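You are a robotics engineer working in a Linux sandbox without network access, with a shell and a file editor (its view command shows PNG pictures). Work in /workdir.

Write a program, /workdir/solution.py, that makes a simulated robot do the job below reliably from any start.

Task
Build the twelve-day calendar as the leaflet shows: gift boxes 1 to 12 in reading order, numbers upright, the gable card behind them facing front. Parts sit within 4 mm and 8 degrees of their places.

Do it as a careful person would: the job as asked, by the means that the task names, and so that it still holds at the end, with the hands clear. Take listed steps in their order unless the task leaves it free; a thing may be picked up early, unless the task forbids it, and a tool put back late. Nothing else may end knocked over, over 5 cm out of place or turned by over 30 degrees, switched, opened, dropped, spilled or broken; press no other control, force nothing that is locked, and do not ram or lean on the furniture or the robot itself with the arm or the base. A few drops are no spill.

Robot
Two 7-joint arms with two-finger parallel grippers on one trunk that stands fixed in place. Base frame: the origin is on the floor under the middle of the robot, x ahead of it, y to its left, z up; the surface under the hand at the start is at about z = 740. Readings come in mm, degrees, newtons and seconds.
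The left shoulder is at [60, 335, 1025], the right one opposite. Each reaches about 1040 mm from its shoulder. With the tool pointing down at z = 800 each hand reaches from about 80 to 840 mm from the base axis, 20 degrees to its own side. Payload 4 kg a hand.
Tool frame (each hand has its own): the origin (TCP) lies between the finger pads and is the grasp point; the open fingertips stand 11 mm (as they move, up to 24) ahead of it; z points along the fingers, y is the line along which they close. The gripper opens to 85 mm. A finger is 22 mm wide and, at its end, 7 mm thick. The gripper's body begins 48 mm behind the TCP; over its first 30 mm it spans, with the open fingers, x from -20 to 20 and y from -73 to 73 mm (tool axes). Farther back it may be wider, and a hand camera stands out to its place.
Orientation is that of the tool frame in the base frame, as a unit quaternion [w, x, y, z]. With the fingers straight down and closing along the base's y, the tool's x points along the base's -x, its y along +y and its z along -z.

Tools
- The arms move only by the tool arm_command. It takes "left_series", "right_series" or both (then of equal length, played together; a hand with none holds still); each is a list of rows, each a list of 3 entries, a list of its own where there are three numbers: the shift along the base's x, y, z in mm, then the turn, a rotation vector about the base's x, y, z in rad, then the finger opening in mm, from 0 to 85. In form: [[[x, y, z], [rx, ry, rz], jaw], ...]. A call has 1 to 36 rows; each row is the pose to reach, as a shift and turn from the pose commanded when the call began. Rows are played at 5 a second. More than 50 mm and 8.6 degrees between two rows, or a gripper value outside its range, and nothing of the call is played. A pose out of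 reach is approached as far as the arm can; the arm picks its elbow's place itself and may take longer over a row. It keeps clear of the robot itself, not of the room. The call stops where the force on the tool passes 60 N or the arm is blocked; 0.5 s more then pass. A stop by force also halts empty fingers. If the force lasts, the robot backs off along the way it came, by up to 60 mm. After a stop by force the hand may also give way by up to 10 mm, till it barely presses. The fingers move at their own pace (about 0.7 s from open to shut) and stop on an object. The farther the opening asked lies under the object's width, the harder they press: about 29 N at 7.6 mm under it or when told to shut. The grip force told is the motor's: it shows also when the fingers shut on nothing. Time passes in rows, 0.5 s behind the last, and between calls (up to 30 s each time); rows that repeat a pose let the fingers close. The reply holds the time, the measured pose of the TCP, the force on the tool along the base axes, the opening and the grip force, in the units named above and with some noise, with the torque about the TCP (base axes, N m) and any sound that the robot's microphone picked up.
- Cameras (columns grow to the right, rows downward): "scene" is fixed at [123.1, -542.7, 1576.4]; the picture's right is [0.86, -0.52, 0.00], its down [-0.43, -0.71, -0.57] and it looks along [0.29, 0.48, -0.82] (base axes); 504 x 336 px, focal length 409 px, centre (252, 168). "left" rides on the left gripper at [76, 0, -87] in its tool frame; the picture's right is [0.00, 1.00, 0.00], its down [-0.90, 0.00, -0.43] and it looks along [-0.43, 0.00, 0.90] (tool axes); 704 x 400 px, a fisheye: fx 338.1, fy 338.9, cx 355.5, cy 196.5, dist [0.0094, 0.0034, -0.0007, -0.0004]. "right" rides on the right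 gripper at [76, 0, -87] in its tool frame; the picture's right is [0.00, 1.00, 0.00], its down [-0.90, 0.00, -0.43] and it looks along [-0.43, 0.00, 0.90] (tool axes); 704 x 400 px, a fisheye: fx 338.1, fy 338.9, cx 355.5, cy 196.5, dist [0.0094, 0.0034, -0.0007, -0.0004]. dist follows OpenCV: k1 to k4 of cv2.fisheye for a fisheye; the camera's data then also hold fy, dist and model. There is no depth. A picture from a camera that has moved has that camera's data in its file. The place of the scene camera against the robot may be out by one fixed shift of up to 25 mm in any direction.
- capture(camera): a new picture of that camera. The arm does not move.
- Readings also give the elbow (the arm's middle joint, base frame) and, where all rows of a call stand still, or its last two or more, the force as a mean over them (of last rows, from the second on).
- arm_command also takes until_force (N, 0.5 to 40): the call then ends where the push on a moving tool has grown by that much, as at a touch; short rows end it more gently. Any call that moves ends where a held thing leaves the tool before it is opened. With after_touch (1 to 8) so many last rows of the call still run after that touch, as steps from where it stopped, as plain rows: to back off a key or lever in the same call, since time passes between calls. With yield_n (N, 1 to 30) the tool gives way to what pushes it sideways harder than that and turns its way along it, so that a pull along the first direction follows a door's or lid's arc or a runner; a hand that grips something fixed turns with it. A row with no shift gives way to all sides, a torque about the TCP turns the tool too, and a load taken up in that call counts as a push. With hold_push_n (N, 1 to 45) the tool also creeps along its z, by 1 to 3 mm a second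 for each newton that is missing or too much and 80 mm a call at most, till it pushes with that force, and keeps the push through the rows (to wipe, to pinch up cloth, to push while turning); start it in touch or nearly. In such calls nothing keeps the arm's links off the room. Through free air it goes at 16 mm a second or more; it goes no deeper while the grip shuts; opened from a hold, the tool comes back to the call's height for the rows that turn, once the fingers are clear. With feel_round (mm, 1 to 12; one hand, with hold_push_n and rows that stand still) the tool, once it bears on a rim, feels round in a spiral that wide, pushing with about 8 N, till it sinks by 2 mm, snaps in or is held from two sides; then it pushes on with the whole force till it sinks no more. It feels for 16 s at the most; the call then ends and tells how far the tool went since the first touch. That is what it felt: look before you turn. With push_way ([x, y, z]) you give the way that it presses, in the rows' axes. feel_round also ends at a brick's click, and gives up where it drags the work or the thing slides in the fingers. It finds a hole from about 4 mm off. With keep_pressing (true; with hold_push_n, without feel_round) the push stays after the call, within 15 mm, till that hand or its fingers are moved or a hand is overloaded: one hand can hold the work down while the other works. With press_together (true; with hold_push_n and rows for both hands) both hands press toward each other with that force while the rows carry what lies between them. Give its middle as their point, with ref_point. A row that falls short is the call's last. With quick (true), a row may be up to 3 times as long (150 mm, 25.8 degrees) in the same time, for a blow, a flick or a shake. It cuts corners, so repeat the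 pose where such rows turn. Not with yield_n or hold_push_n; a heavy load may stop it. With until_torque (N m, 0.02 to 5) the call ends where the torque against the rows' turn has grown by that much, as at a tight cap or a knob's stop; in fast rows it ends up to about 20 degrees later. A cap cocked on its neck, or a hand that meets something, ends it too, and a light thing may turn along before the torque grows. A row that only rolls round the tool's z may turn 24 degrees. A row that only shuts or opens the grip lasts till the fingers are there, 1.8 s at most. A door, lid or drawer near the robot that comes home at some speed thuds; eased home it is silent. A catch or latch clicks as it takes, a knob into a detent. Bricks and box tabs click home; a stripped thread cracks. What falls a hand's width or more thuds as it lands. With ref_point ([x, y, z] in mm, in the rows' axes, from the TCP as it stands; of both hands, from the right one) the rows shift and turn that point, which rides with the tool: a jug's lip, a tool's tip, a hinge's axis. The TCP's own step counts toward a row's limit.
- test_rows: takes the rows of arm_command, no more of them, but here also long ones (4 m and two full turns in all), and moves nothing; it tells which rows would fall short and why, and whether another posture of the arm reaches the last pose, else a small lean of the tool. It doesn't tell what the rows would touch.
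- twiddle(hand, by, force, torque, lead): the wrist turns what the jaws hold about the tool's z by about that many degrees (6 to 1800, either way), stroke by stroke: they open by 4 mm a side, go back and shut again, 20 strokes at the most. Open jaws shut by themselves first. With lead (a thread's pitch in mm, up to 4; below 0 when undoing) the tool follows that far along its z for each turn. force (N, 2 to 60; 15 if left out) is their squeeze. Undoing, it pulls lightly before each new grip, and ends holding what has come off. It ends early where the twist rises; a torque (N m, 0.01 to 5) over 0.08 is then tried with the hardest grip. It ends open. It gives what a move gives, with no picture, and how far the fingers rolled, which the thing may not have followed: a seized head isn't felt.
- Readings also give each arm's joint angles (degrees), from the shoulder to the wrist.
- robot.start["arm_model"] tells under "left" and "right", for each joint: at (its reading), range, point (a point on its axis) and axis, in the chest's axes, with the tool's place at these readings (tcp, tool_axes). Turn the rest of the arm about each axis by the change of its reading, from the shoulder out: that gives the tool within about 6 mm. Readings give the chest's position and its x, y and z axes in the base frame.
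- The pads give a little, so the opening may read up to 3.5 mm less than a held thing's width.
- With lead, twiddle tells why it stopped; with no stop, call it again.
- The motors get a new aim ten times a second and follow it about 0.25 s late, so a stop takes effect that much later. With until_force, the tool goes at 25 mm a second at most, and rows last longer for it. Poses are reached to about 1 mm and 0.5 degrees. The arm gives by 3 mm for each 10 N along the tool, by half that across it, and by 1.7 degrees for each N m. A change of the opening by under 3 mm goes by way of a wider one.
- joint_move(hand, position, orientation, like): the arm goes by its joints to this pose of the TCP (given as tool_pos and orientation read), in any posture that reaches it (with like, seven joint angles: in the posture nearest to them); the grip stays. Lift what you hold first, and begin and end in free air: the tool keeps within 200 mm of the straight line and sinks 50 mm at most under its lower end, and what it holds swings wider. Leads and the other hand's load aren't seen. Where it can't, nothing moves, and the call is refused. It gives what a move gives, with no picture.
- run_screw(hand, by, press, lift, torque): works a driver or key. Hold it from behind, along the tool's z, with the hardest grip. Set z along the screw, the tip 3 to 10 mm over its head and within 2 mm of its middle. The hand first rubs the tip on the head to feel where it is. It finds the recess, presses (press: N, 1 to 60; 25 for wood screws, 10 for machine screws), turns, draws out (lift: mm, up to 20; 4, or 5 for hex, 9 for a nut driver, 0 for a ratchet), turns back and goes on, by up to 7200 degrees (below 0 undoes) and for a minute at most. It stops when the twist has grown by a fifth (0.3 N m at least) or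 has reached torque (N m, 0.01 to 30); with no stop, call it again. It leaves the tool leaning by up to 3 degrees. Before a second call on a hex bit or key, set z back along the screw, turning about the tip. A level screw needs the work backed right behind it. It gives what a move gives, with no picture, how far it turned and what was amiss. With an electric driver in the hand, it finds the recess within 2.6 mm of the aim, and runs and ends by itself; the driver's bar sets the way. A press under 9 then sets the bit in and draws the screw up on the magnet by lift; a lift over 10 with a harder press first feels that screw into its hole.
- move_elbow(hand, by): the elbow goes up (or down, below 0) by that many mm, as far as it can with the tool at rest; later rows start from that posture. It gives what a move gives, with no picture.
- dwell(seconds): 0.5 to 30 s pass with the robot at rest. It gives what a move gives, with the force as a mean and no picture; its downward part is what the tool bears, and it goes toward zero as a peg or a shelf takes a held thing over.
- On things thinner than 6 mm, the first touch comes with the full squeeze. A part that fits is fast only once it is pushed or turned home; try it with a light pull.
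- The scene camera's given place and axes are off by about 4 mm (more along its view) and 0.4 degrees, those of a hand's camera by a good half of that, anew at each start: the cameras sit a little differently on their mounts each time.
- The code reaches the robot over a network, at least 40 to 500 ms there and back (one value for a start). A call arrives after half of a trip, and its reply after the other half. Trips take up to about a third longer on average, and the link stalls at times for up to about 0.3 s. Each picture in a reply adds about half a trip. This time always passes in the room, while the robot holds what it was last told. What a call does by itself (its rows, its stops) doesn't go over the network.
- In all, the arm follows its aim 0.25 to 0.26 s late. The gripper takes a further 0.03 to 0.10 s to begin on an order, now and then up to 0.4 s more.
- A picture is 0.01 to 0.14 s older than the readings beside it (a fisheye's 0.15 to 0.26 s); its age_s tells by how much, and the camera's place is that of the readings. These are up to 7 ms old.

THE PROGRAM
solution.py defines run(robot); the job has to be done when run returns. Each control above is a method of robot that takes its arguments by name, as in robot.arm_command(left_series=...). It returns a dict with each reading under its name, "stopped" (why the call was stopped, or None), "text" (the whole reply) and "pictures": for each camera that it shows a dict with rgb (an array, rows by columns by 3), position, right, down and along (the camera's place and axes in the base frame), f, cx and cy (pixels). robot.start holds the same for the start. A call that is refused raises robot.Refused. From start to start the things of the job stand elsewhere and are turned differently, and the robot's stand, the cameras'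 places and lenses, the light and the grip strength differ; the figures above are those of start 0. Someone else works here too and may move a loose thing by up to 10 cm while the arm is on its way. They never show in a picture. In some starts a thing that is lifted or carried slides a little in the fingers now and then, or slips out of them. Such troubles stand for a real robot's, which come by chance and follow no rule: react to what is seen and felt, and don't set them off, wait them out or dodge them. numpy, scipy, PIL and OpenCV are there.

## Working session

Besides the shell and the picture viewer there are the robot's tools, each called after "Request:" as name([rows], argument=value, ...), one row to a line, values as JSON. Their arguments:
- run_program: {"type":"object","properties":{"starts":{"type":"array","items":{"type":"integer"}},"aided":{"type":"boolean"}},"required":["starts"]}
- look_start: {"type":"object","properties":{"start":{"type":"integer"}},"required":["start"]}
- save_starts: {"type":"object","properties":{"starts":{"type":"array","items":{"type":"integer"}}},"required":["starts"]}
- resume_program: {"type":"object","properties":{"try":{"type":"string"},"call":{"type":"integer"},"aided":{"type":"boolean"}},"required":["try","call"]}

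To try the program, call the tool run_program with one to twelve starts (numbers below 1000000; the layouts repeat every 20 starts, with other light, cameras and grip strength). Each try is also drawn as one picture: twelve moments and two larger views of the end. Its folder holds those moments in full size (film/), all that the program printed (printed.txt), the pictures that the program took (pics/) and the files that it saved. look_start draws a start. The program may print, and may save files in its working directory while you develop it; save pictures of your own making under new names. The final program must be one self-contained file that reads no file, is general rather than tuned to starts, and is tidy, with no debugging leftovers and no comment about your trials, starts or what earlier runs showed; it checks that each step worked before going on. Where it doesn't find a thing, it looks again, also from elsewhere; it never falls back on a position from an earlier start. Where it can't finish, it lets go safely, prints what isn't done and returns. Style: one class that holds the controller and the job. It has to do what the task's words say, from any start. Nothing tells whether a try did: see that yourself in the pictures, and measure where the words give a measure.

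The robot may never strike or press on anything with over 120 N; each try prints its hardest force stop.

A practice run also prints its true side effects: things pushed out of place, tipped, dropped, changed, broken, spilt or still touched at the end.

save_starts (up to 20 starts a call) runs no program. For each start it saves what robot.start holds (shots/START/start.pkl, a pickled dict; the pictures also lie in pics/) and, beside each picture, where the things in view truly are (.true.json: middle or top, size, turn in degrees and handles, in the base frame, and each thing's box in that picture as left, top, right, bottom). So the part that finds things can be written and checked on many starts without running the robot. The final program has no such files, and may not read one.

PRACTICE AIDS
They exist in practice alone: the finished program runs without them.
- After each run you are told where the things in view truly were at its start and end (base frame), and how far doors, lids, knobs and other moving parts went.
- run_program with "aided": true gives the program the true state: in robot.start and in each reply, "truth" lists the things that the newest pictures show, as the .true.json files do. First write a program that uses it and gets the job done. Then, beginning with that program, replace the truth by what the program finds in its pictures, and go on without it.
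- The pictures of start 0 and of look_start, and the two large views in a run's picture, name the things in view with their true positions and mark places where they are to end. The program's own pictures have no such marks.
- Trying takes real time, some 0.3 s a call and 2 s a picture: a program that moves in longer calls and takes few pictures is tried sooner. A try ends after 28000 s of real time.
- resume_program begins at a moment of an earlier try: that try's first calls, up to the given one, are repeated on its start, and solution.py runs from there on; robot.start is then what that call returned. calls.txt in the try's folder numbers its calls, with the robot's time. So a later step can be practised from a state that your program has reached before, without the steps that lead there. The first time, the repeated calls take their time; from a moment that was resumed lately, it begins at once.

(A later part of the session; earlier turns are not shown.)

View /workdir/runs/023_start116/film.png

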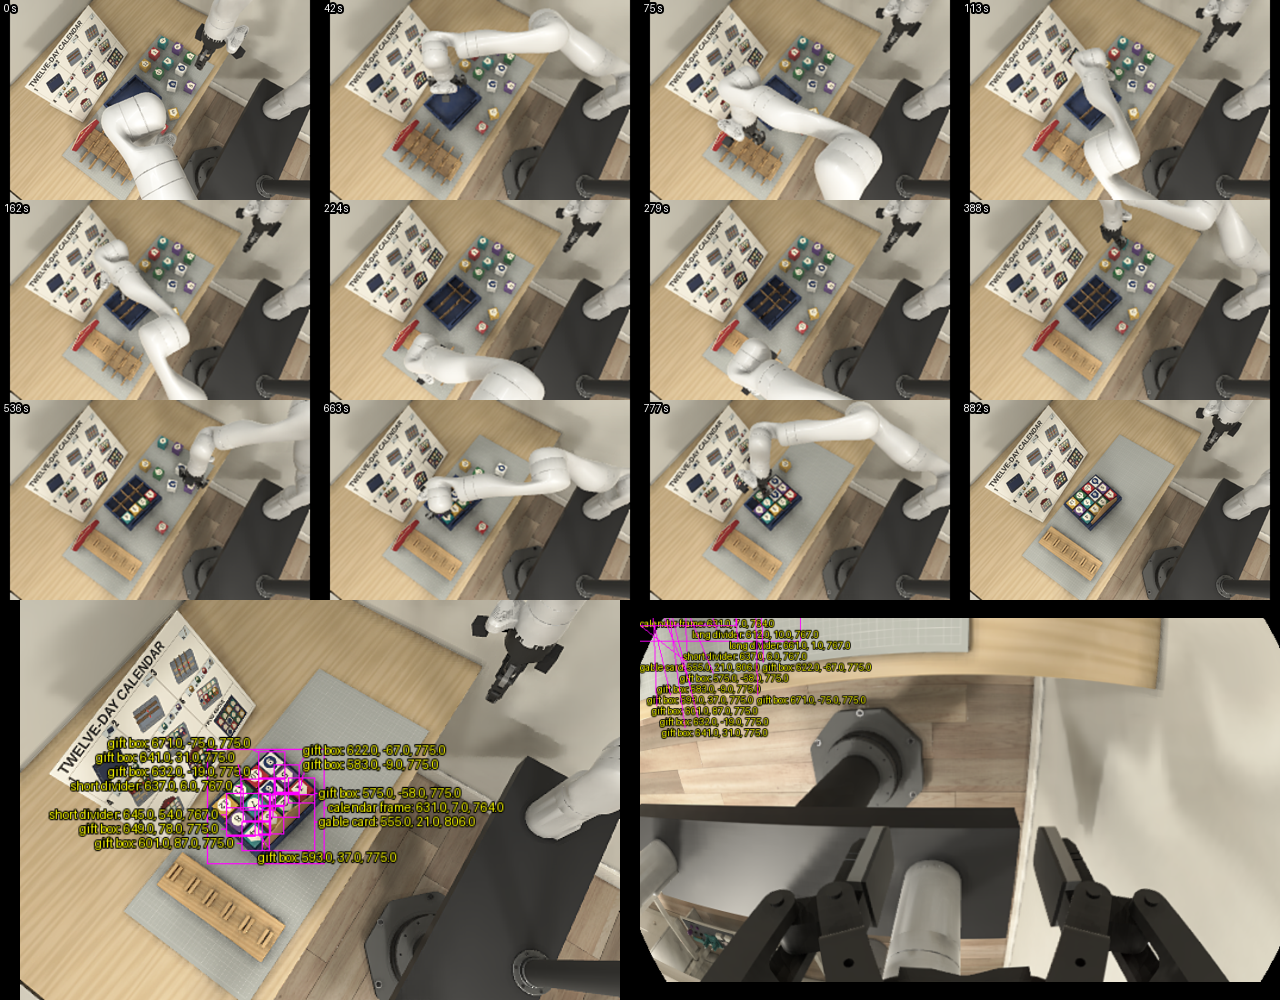

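```bash
cd /workdir; cat > dev/lastpics.py <<'E'
import sys, glob, cv2, numpy as np
ds = sorted(glob.glob(sys.argv[1]))
ims = []
for d in ds:
    p = sorted(glob.glob(d + '/pics/*.png'), key=lambda s: int(s.split('/')[-1].split('_')[0]))[-1]
    im = cv2.imread(p)[:330, 130:580]
    im = cv2.resize(im, None, fx=1.4, fy=1.4, interpolation=cv2.INTER_CUBIC)
    cv2.putText(im, d.split('start')[-1], (5, 25), 0, .9, (0, 255, 255), 2)
    ims.append(im)
while len(ims) % 6: ims.append(ims[0] * 0)
for k in range(0, len(ims), 6):
    cv2.imwrite(f'view/last{k//6}.png', np.vstack([np.hstack(ims[k:k+3]), np.hstack(ims[k+3:k+6])]))
E
python3 dev/lastpics.py 'runs/023_*'; ls view/last*
```

```text
view/last0.png
view/last1.png
```

View /workdir/view/last0.png

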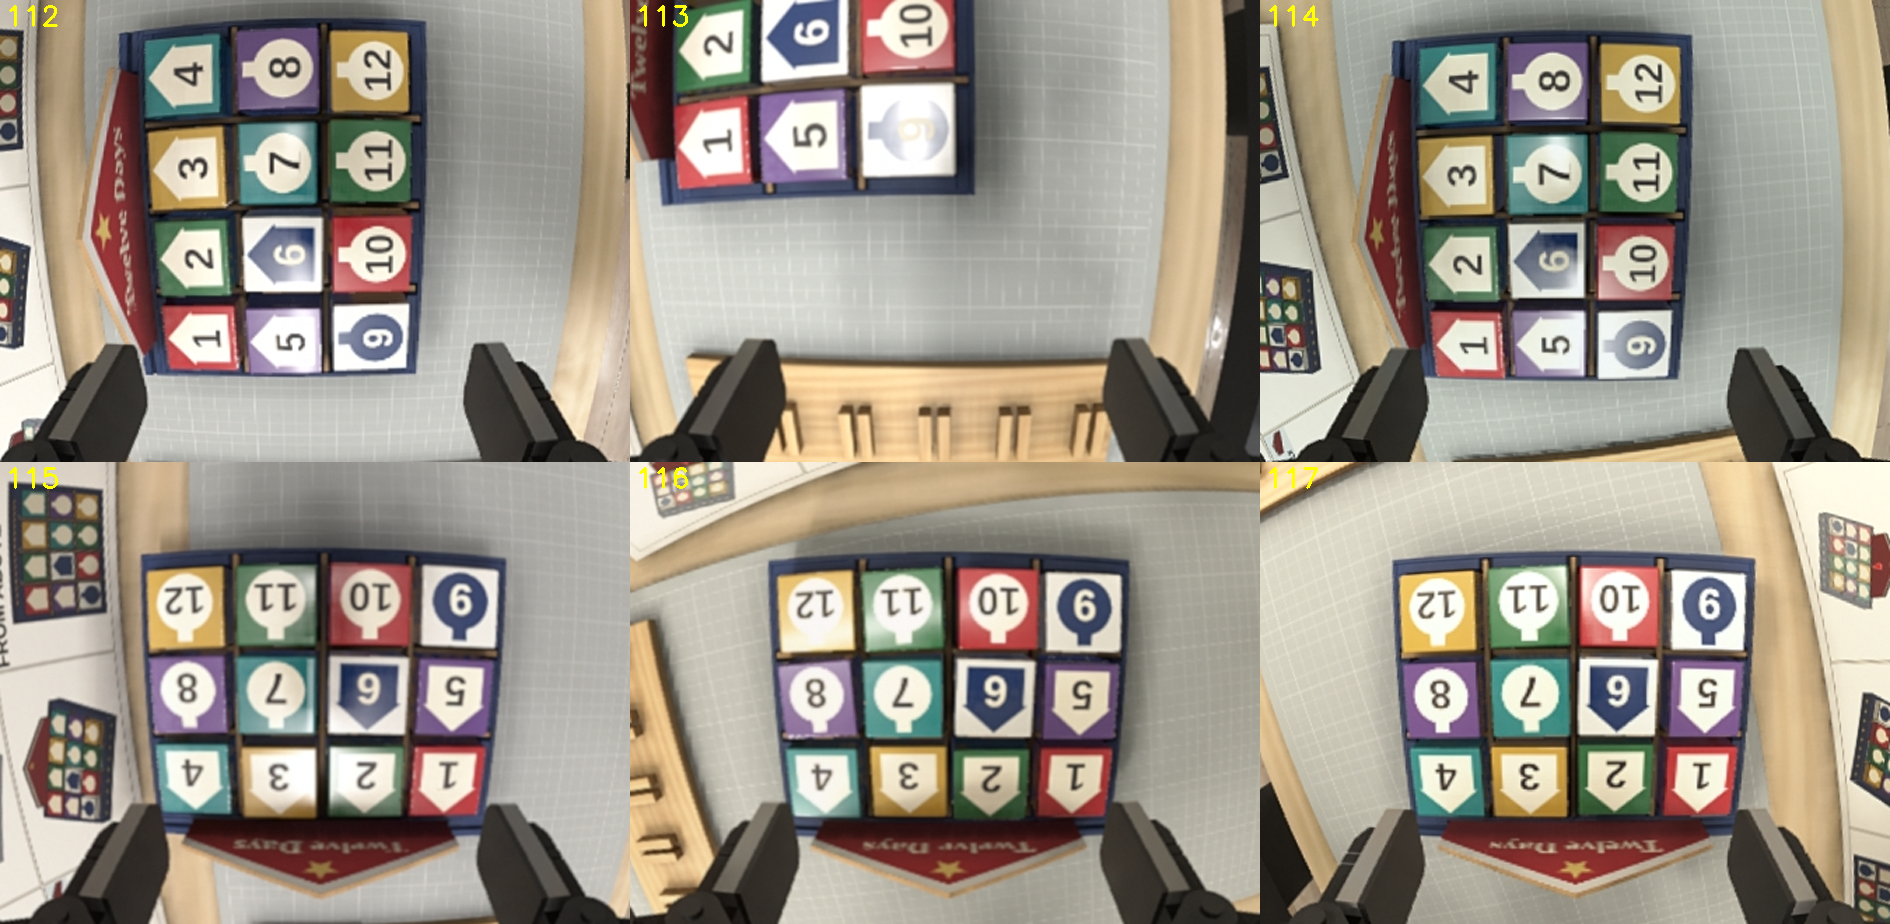

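View /workdir/view/last1.png

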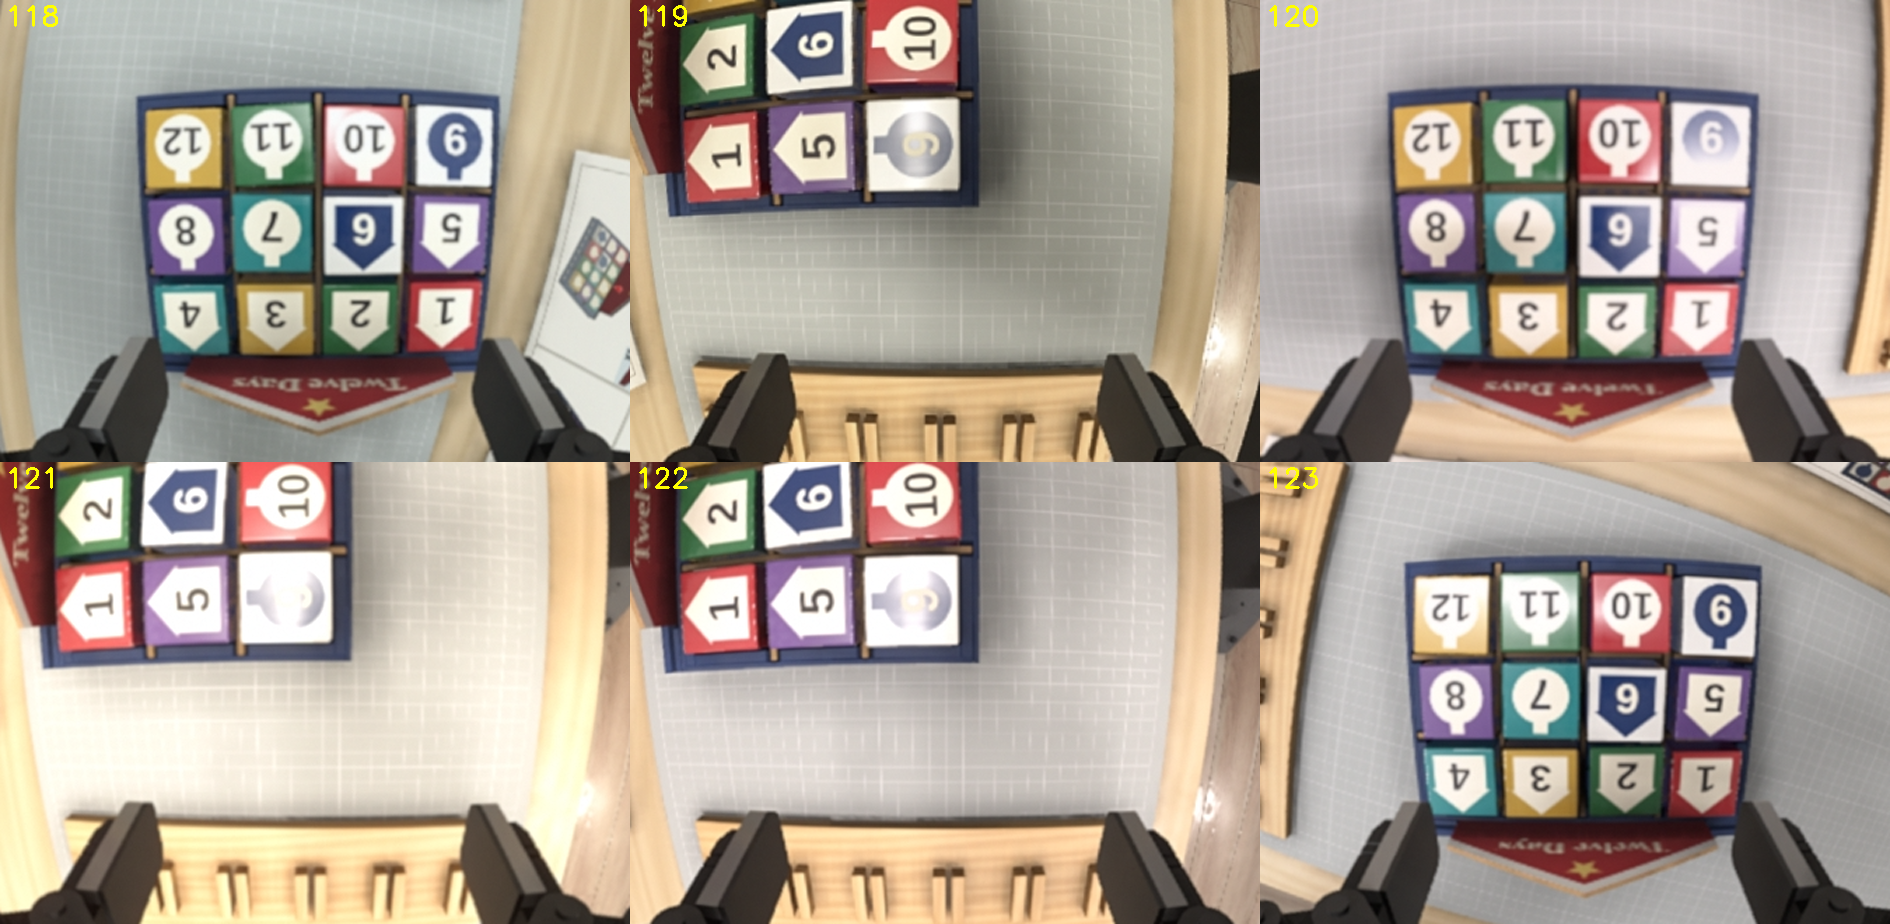

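```bash
cd /workdir; python3 - <<'E'
import glob, cv2, numpy as np
ims=[]
for s in (113,119,121,122):
    d=f'runs/023_start{s}'
    p = sorted(glob.glob(d + '/pics/*.png'), key=lambda s: int(s.split('/')[-1].split('_')[0]))[-2]
    im = cv2.imread(p)[:330, 130:580]
    im = cv2.resize(im, None, fx=1.4, fy=1.4, interpolation=cv2.INTER_CUBIC)
    cv2.putText(im, str(s), (5, 25), 0, .9, (0, 255, 255), 2); ims.append(im)
cv2.imwrite('view/last2.png', np.vstack([np.hstack(ims[:2]), np.hstack(ims[2:])]))
E
for d in runs/023_*; do echo $d captures $(grep -c capture $d/calls.txt) joint $(grep -c joint_move $d/calls.txt) ; done; ls runs/023_start122/pics | grep png | tr '\n' ' '; head -c 600 runs/023_start122/pics/474_left.json
```

```text
runs/023_start112 captures 60 joint 9
runs/023_start113 captures 60 joint 7
runs/023_start114 captures 63 joint 9
runs/023_start115 captures 63 joint 9
runs/023_start116 captures 69 joint 9
runs/023_start117 captures 61 joint 7
runs/023_start118 captures 64 joint 9
runs/023_start119 captures 60 joint 7
runs/023_start120 captures 59 joint 7
runs/023_start121 captures 78 joint 11
runs/023_start122 captures 82 joint 17
runs/023_start123 captures 61 joint 7
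000_left.png 000_right.png 000_scene.png 006_left.png 009_right.png 014_right.png 016_right.png 020_right.png 023_right.png 028_left.png 030_left.png 034_left.png 037_left.png 039_left.png 049_left.png 062_left.png 072_left.png 085_left.png 096_left.png 099_left.png 101_left.png 104_left.png 106_left.png 111_left.png 114_left.png 116_left.png 118_left.png 142_right.png 156_left.png 165_left.png 176_left.png 185_left.png 196_left.png 199_left.png 204_right.png 206_right.png 208_right.png 211_right.png 215_right.png 217_right.png 220_right.png 222_right.png 227_right.png 234_right.png 243_left.png 249_left.png 256_left.png 260_left.png 266_left.png 274_left.png 277_left.png 283_left.png 291_left.png 296_right.png 302_right.png 310_right.png 315_left.png 321_left.png 329_left.png 332_left.png 338_left.png 346_left.png 351_right.png 357_right.png 365_right.png 368_right.png 374_right.png 381_right.png 384_right.png 391_right.png 398_right.png 401_right.png 404_right.png 410_right.png 418_right.png 421_right.png 427_right.png 434_right.png 438_right.png 444_right.png 451_right.png 456_left.png 465_left.png 474_left.png 476_left.png {"position": [600.8, 41.8, 1046.5], "right": [-1.0, -0.007, -0.0013], "down": [-0.0071, 0.9635, 0.2677], "along": [-0.0006, 0.2677, -0.9635], "f": 338.1, "cx": 355.5, "cy": 196.5, "fy": 338.9, "dist": [0.0094, 0.0034, -0.0007, -0.0004], "model": "fisheye", "age_s": 0.208}
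```

View /workdir/view/last2.png

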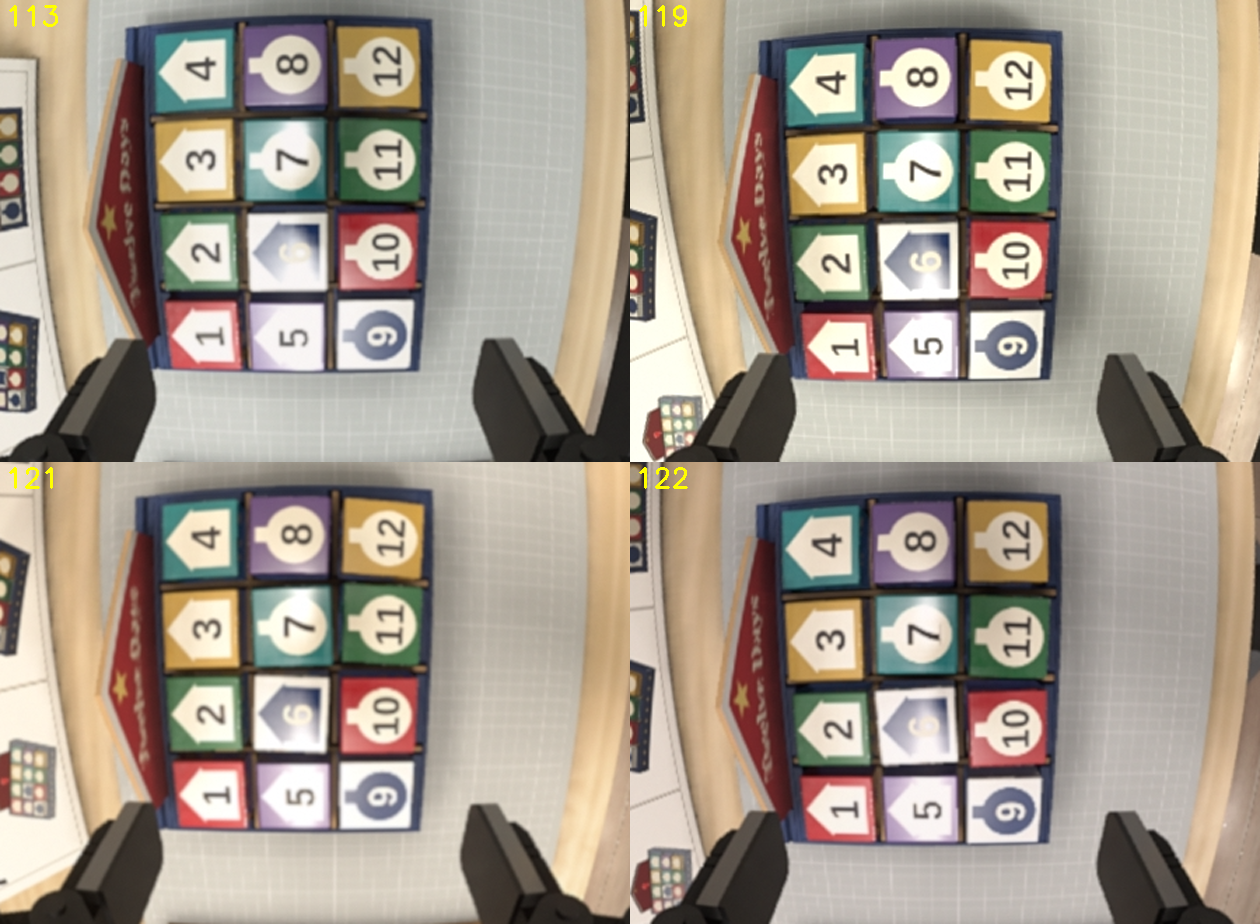

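```bash
cd /workdir; cat > dev/sheet.py <<'E'
import sys, glob, cv2, numpy as np
d, lo, hi = sys.argv[1], int(sys.argv[2]), int(sys.argv[3])
out = sys.argv[4] if len(sys.argv) > 4 else 'view/sheet.png'
ps = [p for p in sorted(glob.glob(d + '/pics/*.png')) if lo <= int(p.split('/')[-1].split('_')[0]) <= hi and 'scene' not in p]
cols = 5 if len(ps) <= 30 else 8
w = 1900 // cols
ims = []
for p in ps:
    im = cv2.resize(cv2.imread(p), (w, w * 400 // 704), interpolation=cv2.INTER_AREA)
    cv2.putText(im, p.split('/')[-1][:5], (3, 16), 0, .55, (0, 255, 255), 2); ims.append(im)
while len(ims) % cols: ims.append(ims[0] * 0)
cv2.imwrite(out, np.vstack([np.hstack(ims[k:k+cols]) for k in range(0, len(ims), cols)]))
E
python3 dev/sheet.py runs/023_start122 60 245 view/s122.png; python3 dev/sheet.py runs/023_start121 35 999 view/s121.png
for s in 112 113 114 115 116 117 118 119 120 121 123; do echo $s $(ls runs/023_start$s/pics | grep png | sed 's/_left.png/L/;s/_right.png/R/' | tail -n +13| tr '\n' ' '); done
```

```text
112 037L 039L 049L 062L 072L 085L 094L 106L 116L 128L 137L 151R 158R 165R 169R 175R 183R 186R 193R 201R 204R 210R 218R 223L 230L 237L 241L 244L 250L 258L 263R 270R 277R 280R 287R 294R 297R 304R 311R 314R 321R 328R 331R 337R 345R 348R 354R 361R 367L 375L 385L
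113 036L 039L 049L 062L 072L 085L 094L 106L 116L 128L 137L 151R 158R 165R 169R 175R 183R 186R 193R 200R 204R 210R 218R 221R 227R 235R 238R 244R 252R 255R 262R 269R 272R 279R 286R 289R 296R 303R 306R 313R 320R 323R 330R 337R 340R 347R 354R 359L 368L 377L 379L
114 036L 039L 049L 062L 072L 085L 094L 106L 116L 128L 137L 151R 158R 165R 169R 175R 183R 186R 193R 201R 204R 210R 218R 221R 228R 235R 238R 245R 252R 256R 262R 269R 273R 279R 287R 290R 296R 304R 307R 318L 321L 323L 329L 336L 339L 343L 349L 356L 362R 368R 375R 381L 389L 399L
115 036L 039L 049L 062L 072L 085L 094L 106L 115L 127L 136L 150R 157R 165R 168R 171R 178R 186R 191L 198L 206L 209L 212L 219L 226L 229L 236L 243L 247L 249L 255L 263L 266L 271R 278R 285R 289R 295R 302R 306R 312R 319R 322R 329R 336R 339R 346R 353R 356R 362R 370R 375L 384L 393L
116 040L 043L 054L 067L 078L 091L 101L 113L 123L 135L 144L 156L 158L 164R 166R 168R 170R 175R 177R 180R 182R 188R 194R 202R 205R 212R 220R 223R 229R 237R 240R 247R 254R 257R 264R 271R 275R 281R 289R 292R 298R 306R 309R 315R 323R 326R 332R 340R 343R 349R 357R 360R 366R 374R 377R 383R 390R 396L 404L 414L
117 037L 039L 050L 063L 073L 086L 095L 107L 116L 128L 137L 149L 155L 163L 166L 170L 172L 179L 186L 189L 196L 204L 207L 214L 221L 224L 231L 238L 242L 248L 256L 261R 268R 275R 278R 285R 292R 297L 304L 311L 315L 321L 328L 331L 338L 345L 348L 355L 362L 365L 374L 383L
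118 038L 040L 051L 064L 074L 087L 096L 108L 117L 129L 138L 152R 159R 167R 170R 177R 184R 188R 194R 202R 205R 212R 219R 223R 229R 237R 240R 243R 250R 257R 260R 267R 274R 277R 284R 291R 294R 301R 308R 314L 316L 318L 320L 323L 330L 337L 340L 346L 354L 359R 365R 373R 378L 386L 396L
119 036L 039L 049L 062L 072L 085L 094L 106L 116L 128L 137L 151R 157R 165R 169R 175R 183R 186R 193R 200R 204R 210R 218R 221R 228R 235R 238R 245R 252R 256R 262R 269R 273R 279R 287R 290R 296R 304R 307R 313R 321R 324R 330R 337R 341R 347R 354R 360L 368L 378L 380L
120 036L 039L 049L 062L 072L 085L 094L 106L 116L 128L 137L 151R 158R 165R 169R 175R 183R 186R 193R 200R 204R 210R 218R 221R 227R 235R 238R 244R 252R 255R 261R 269R 272R 278R 286R 289R 295R 303R 306R 312R 320R 323R 329R 337R 340R 346R 353R 359L 367L 377L
121 036L 039L 049L 062L 072L 085L 094L 106L 116L 128L 137L 148L 150L 156R 158R 161R 163R 168R 170R 172R 174R 180R 187R 195L 202L 210L 213L 219L 227L 230L 236L 244L 247L 254L 261L 264L 267L 274L 281L 285L 288L 291L 294L 300L 308L 313R 319R 327R 330R 336R 344R 349L 355L 363L 366L 372L 379L 382L 386L 392L 399L 402L 404L 411L 418L 421L 429L 439L 441L
123 038L 040L 051L 064L 074L 087L 096L 108L 117L 130L 139L 153R 160R 167R 171R 174R 181R 189R 192R 199R 206R 210R 216R 224R 227R 233R 241R 244R 251R 258R 261R 268R 275R 278R 285R 292R 295R 302R 309R 312R 319R 326R 329R 336R 343R 346R 350R 356R 363R 369L 377L 387L
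```

View /workdir/view/s122.png

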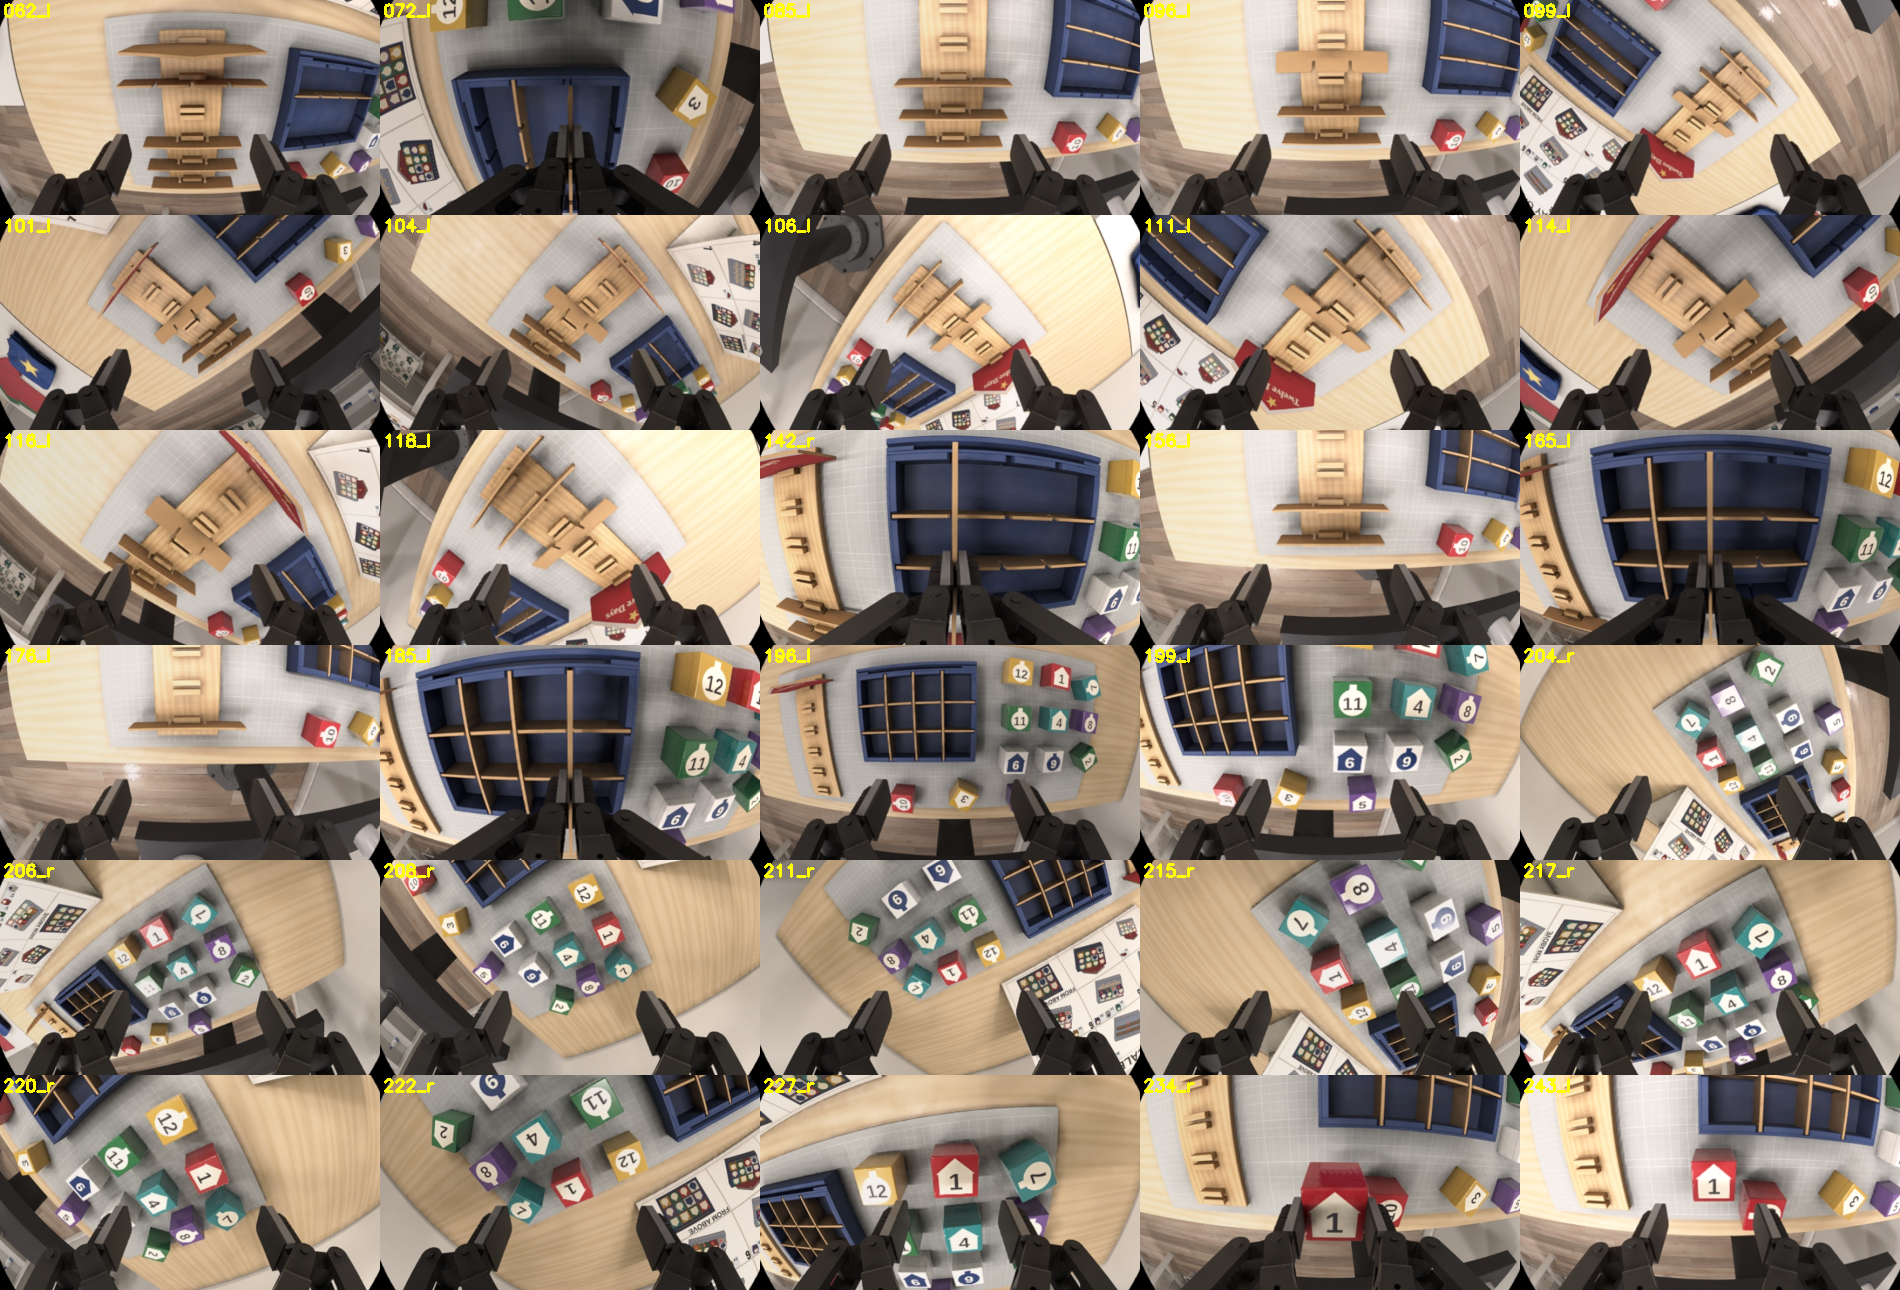

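View /workdir/view/s121.png

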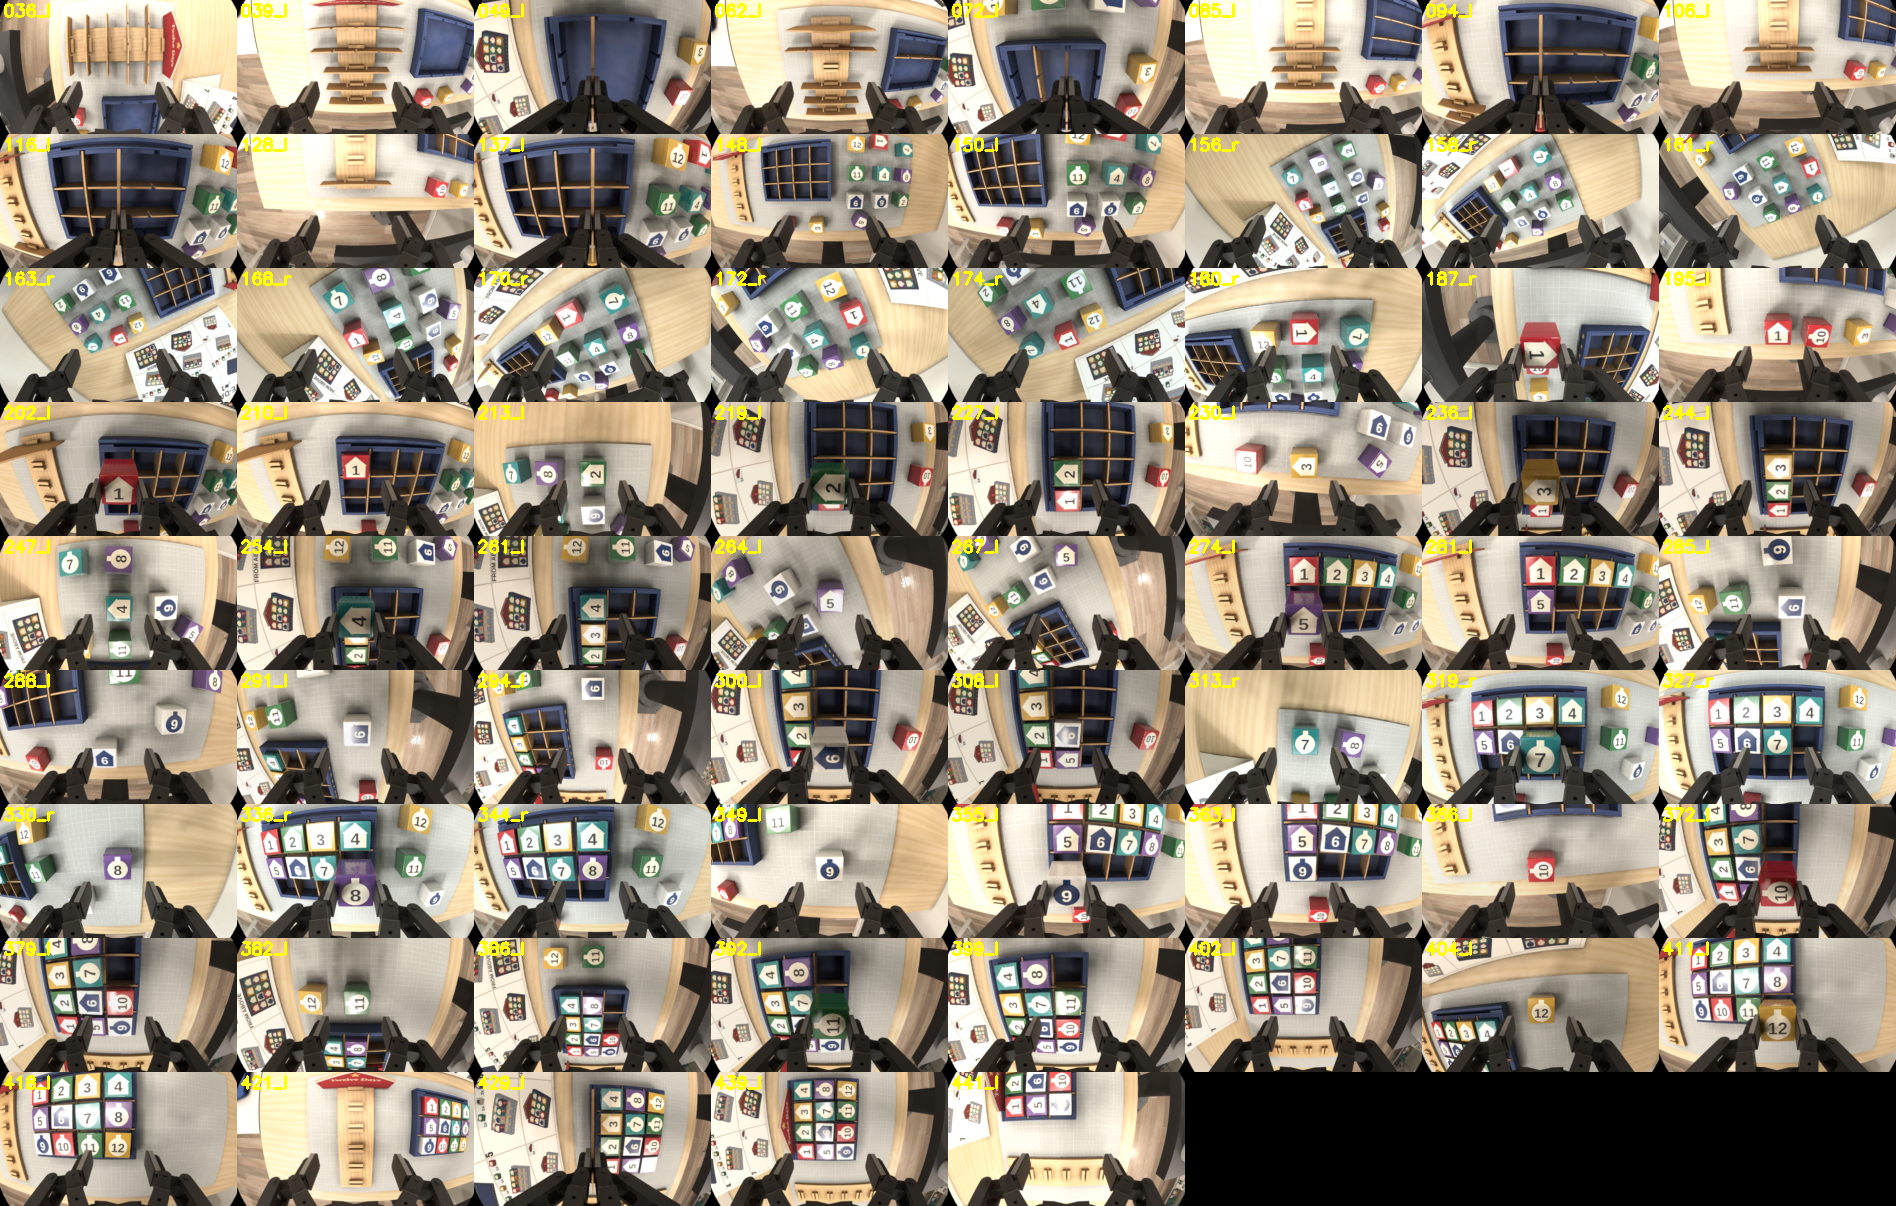

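```bash
cd /workdir; python3 - <<'E'
import glob, cv2, numpy as np
rows=[]
for s in (116,121,122):
    ps=[p for p in sorted(glob.glob(f'runs/023_start{s}/pics/*right.png'))]
    ims=[cv2.imread(ps[1]),cv2.imread(ps[5])]
    for im,p in zip(ims,(ps[1],ps[5])): cv2.putText(im,f'{s} '+p.split('/')[-1],(5,25),0,.7,(0,255,255),2)
    rows.append(np.hstack(ims))
cv2.imwrite('view/sheet.png',np.vstack(rows))
E
ls dev; sed -n 1,60p dev/t25.py
```

```text
base.py
cases.py
collect.py
collect2.py
drop.py
e1.py
e_v.py
ed.py
ex.sh
harness.py
hunt.py
lastpics.py
mkexp.py
mont.py
odd.py
off.py
pcases.py
rec.py
sheet.py
src_v2
src_v3
src_v4
src_v5
src_v6
src_v7
t1.py
t10.py
t11.py
t12.py
t13.py
t14.py
t15.py
t16.py
t17.py
t18.py
t19.py
t2.py
t20.py
t21.py
t22.py
t23.py
t24.py
t25.py
t3.py
t4.py
t5.py
t6.py
t7.py
t8.py
t9.py
vis.py
x_boxes.py
x_plates.py
from pcases import *
def case(run,p,slot,src):
    c,get,L=logged(run); p=[k for k in L if int(k[1:])<=p][-1]; e=L[p]
    for k in ('frame','rack','boxes','walls','seated','racked','work_area'): setattr(c,k,copy.deepcopy(e[k]))
    c.locate_plate=lambda *a:pose(*src); c.misses=[]; c.load=None
    place=CARD_PLACE if slot==5 else c.divider_place(*{3:(1,2),4:(1,1),2:(0,1),1:(0,2),0:(0,3)}[slot])
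    bp=c.best_plan
    def best(plans,source,name):
        pl=bp(plans,source,name); at=source@pl.grip; H=c.relief()
        print(run,len(plans),'cost %.0f'%pl.cost,pl.hand,coords(pl.grip).round(),'w %.0f %.0f'%(pl.width,pl.opening),'at',coords(at).round(),'room %.1f'%c.hand_room(H,at,pl.opening), *([] if pl.meeting is None else [coords(pl.meeting@pl.grip).round(),coords(pl.meeting@pl.pinch).round()]))
        c.misses.append(at[:3,3]); return pl
    c.best_plan=best; c.take=lambda *a:None
    for _ in range(3):
        t=time.time()
        try: c.recover_plate(slot,place)
        except RuntimeError as x: print(run,x); break
    print('%.1fs'%(time.time()-t))
case('021_start23',214,1,[463.5,191.3,774.3,87,-0.1,-119.4])
case('021_start26',61,3,[594.8,82.2,771.1,-91.9,9.4,-88.6])
case('021_start28',120,4,[637.9,221.6,772.4,90.2,7.0,-71.9])
case('020_start21',131,0,[502.2,302.7,767.4,-108.9,6.2,-111.4])
case('020_start21',849,5,[715.5,322.5,771.9,-93.8,4.5,-105.2])
```

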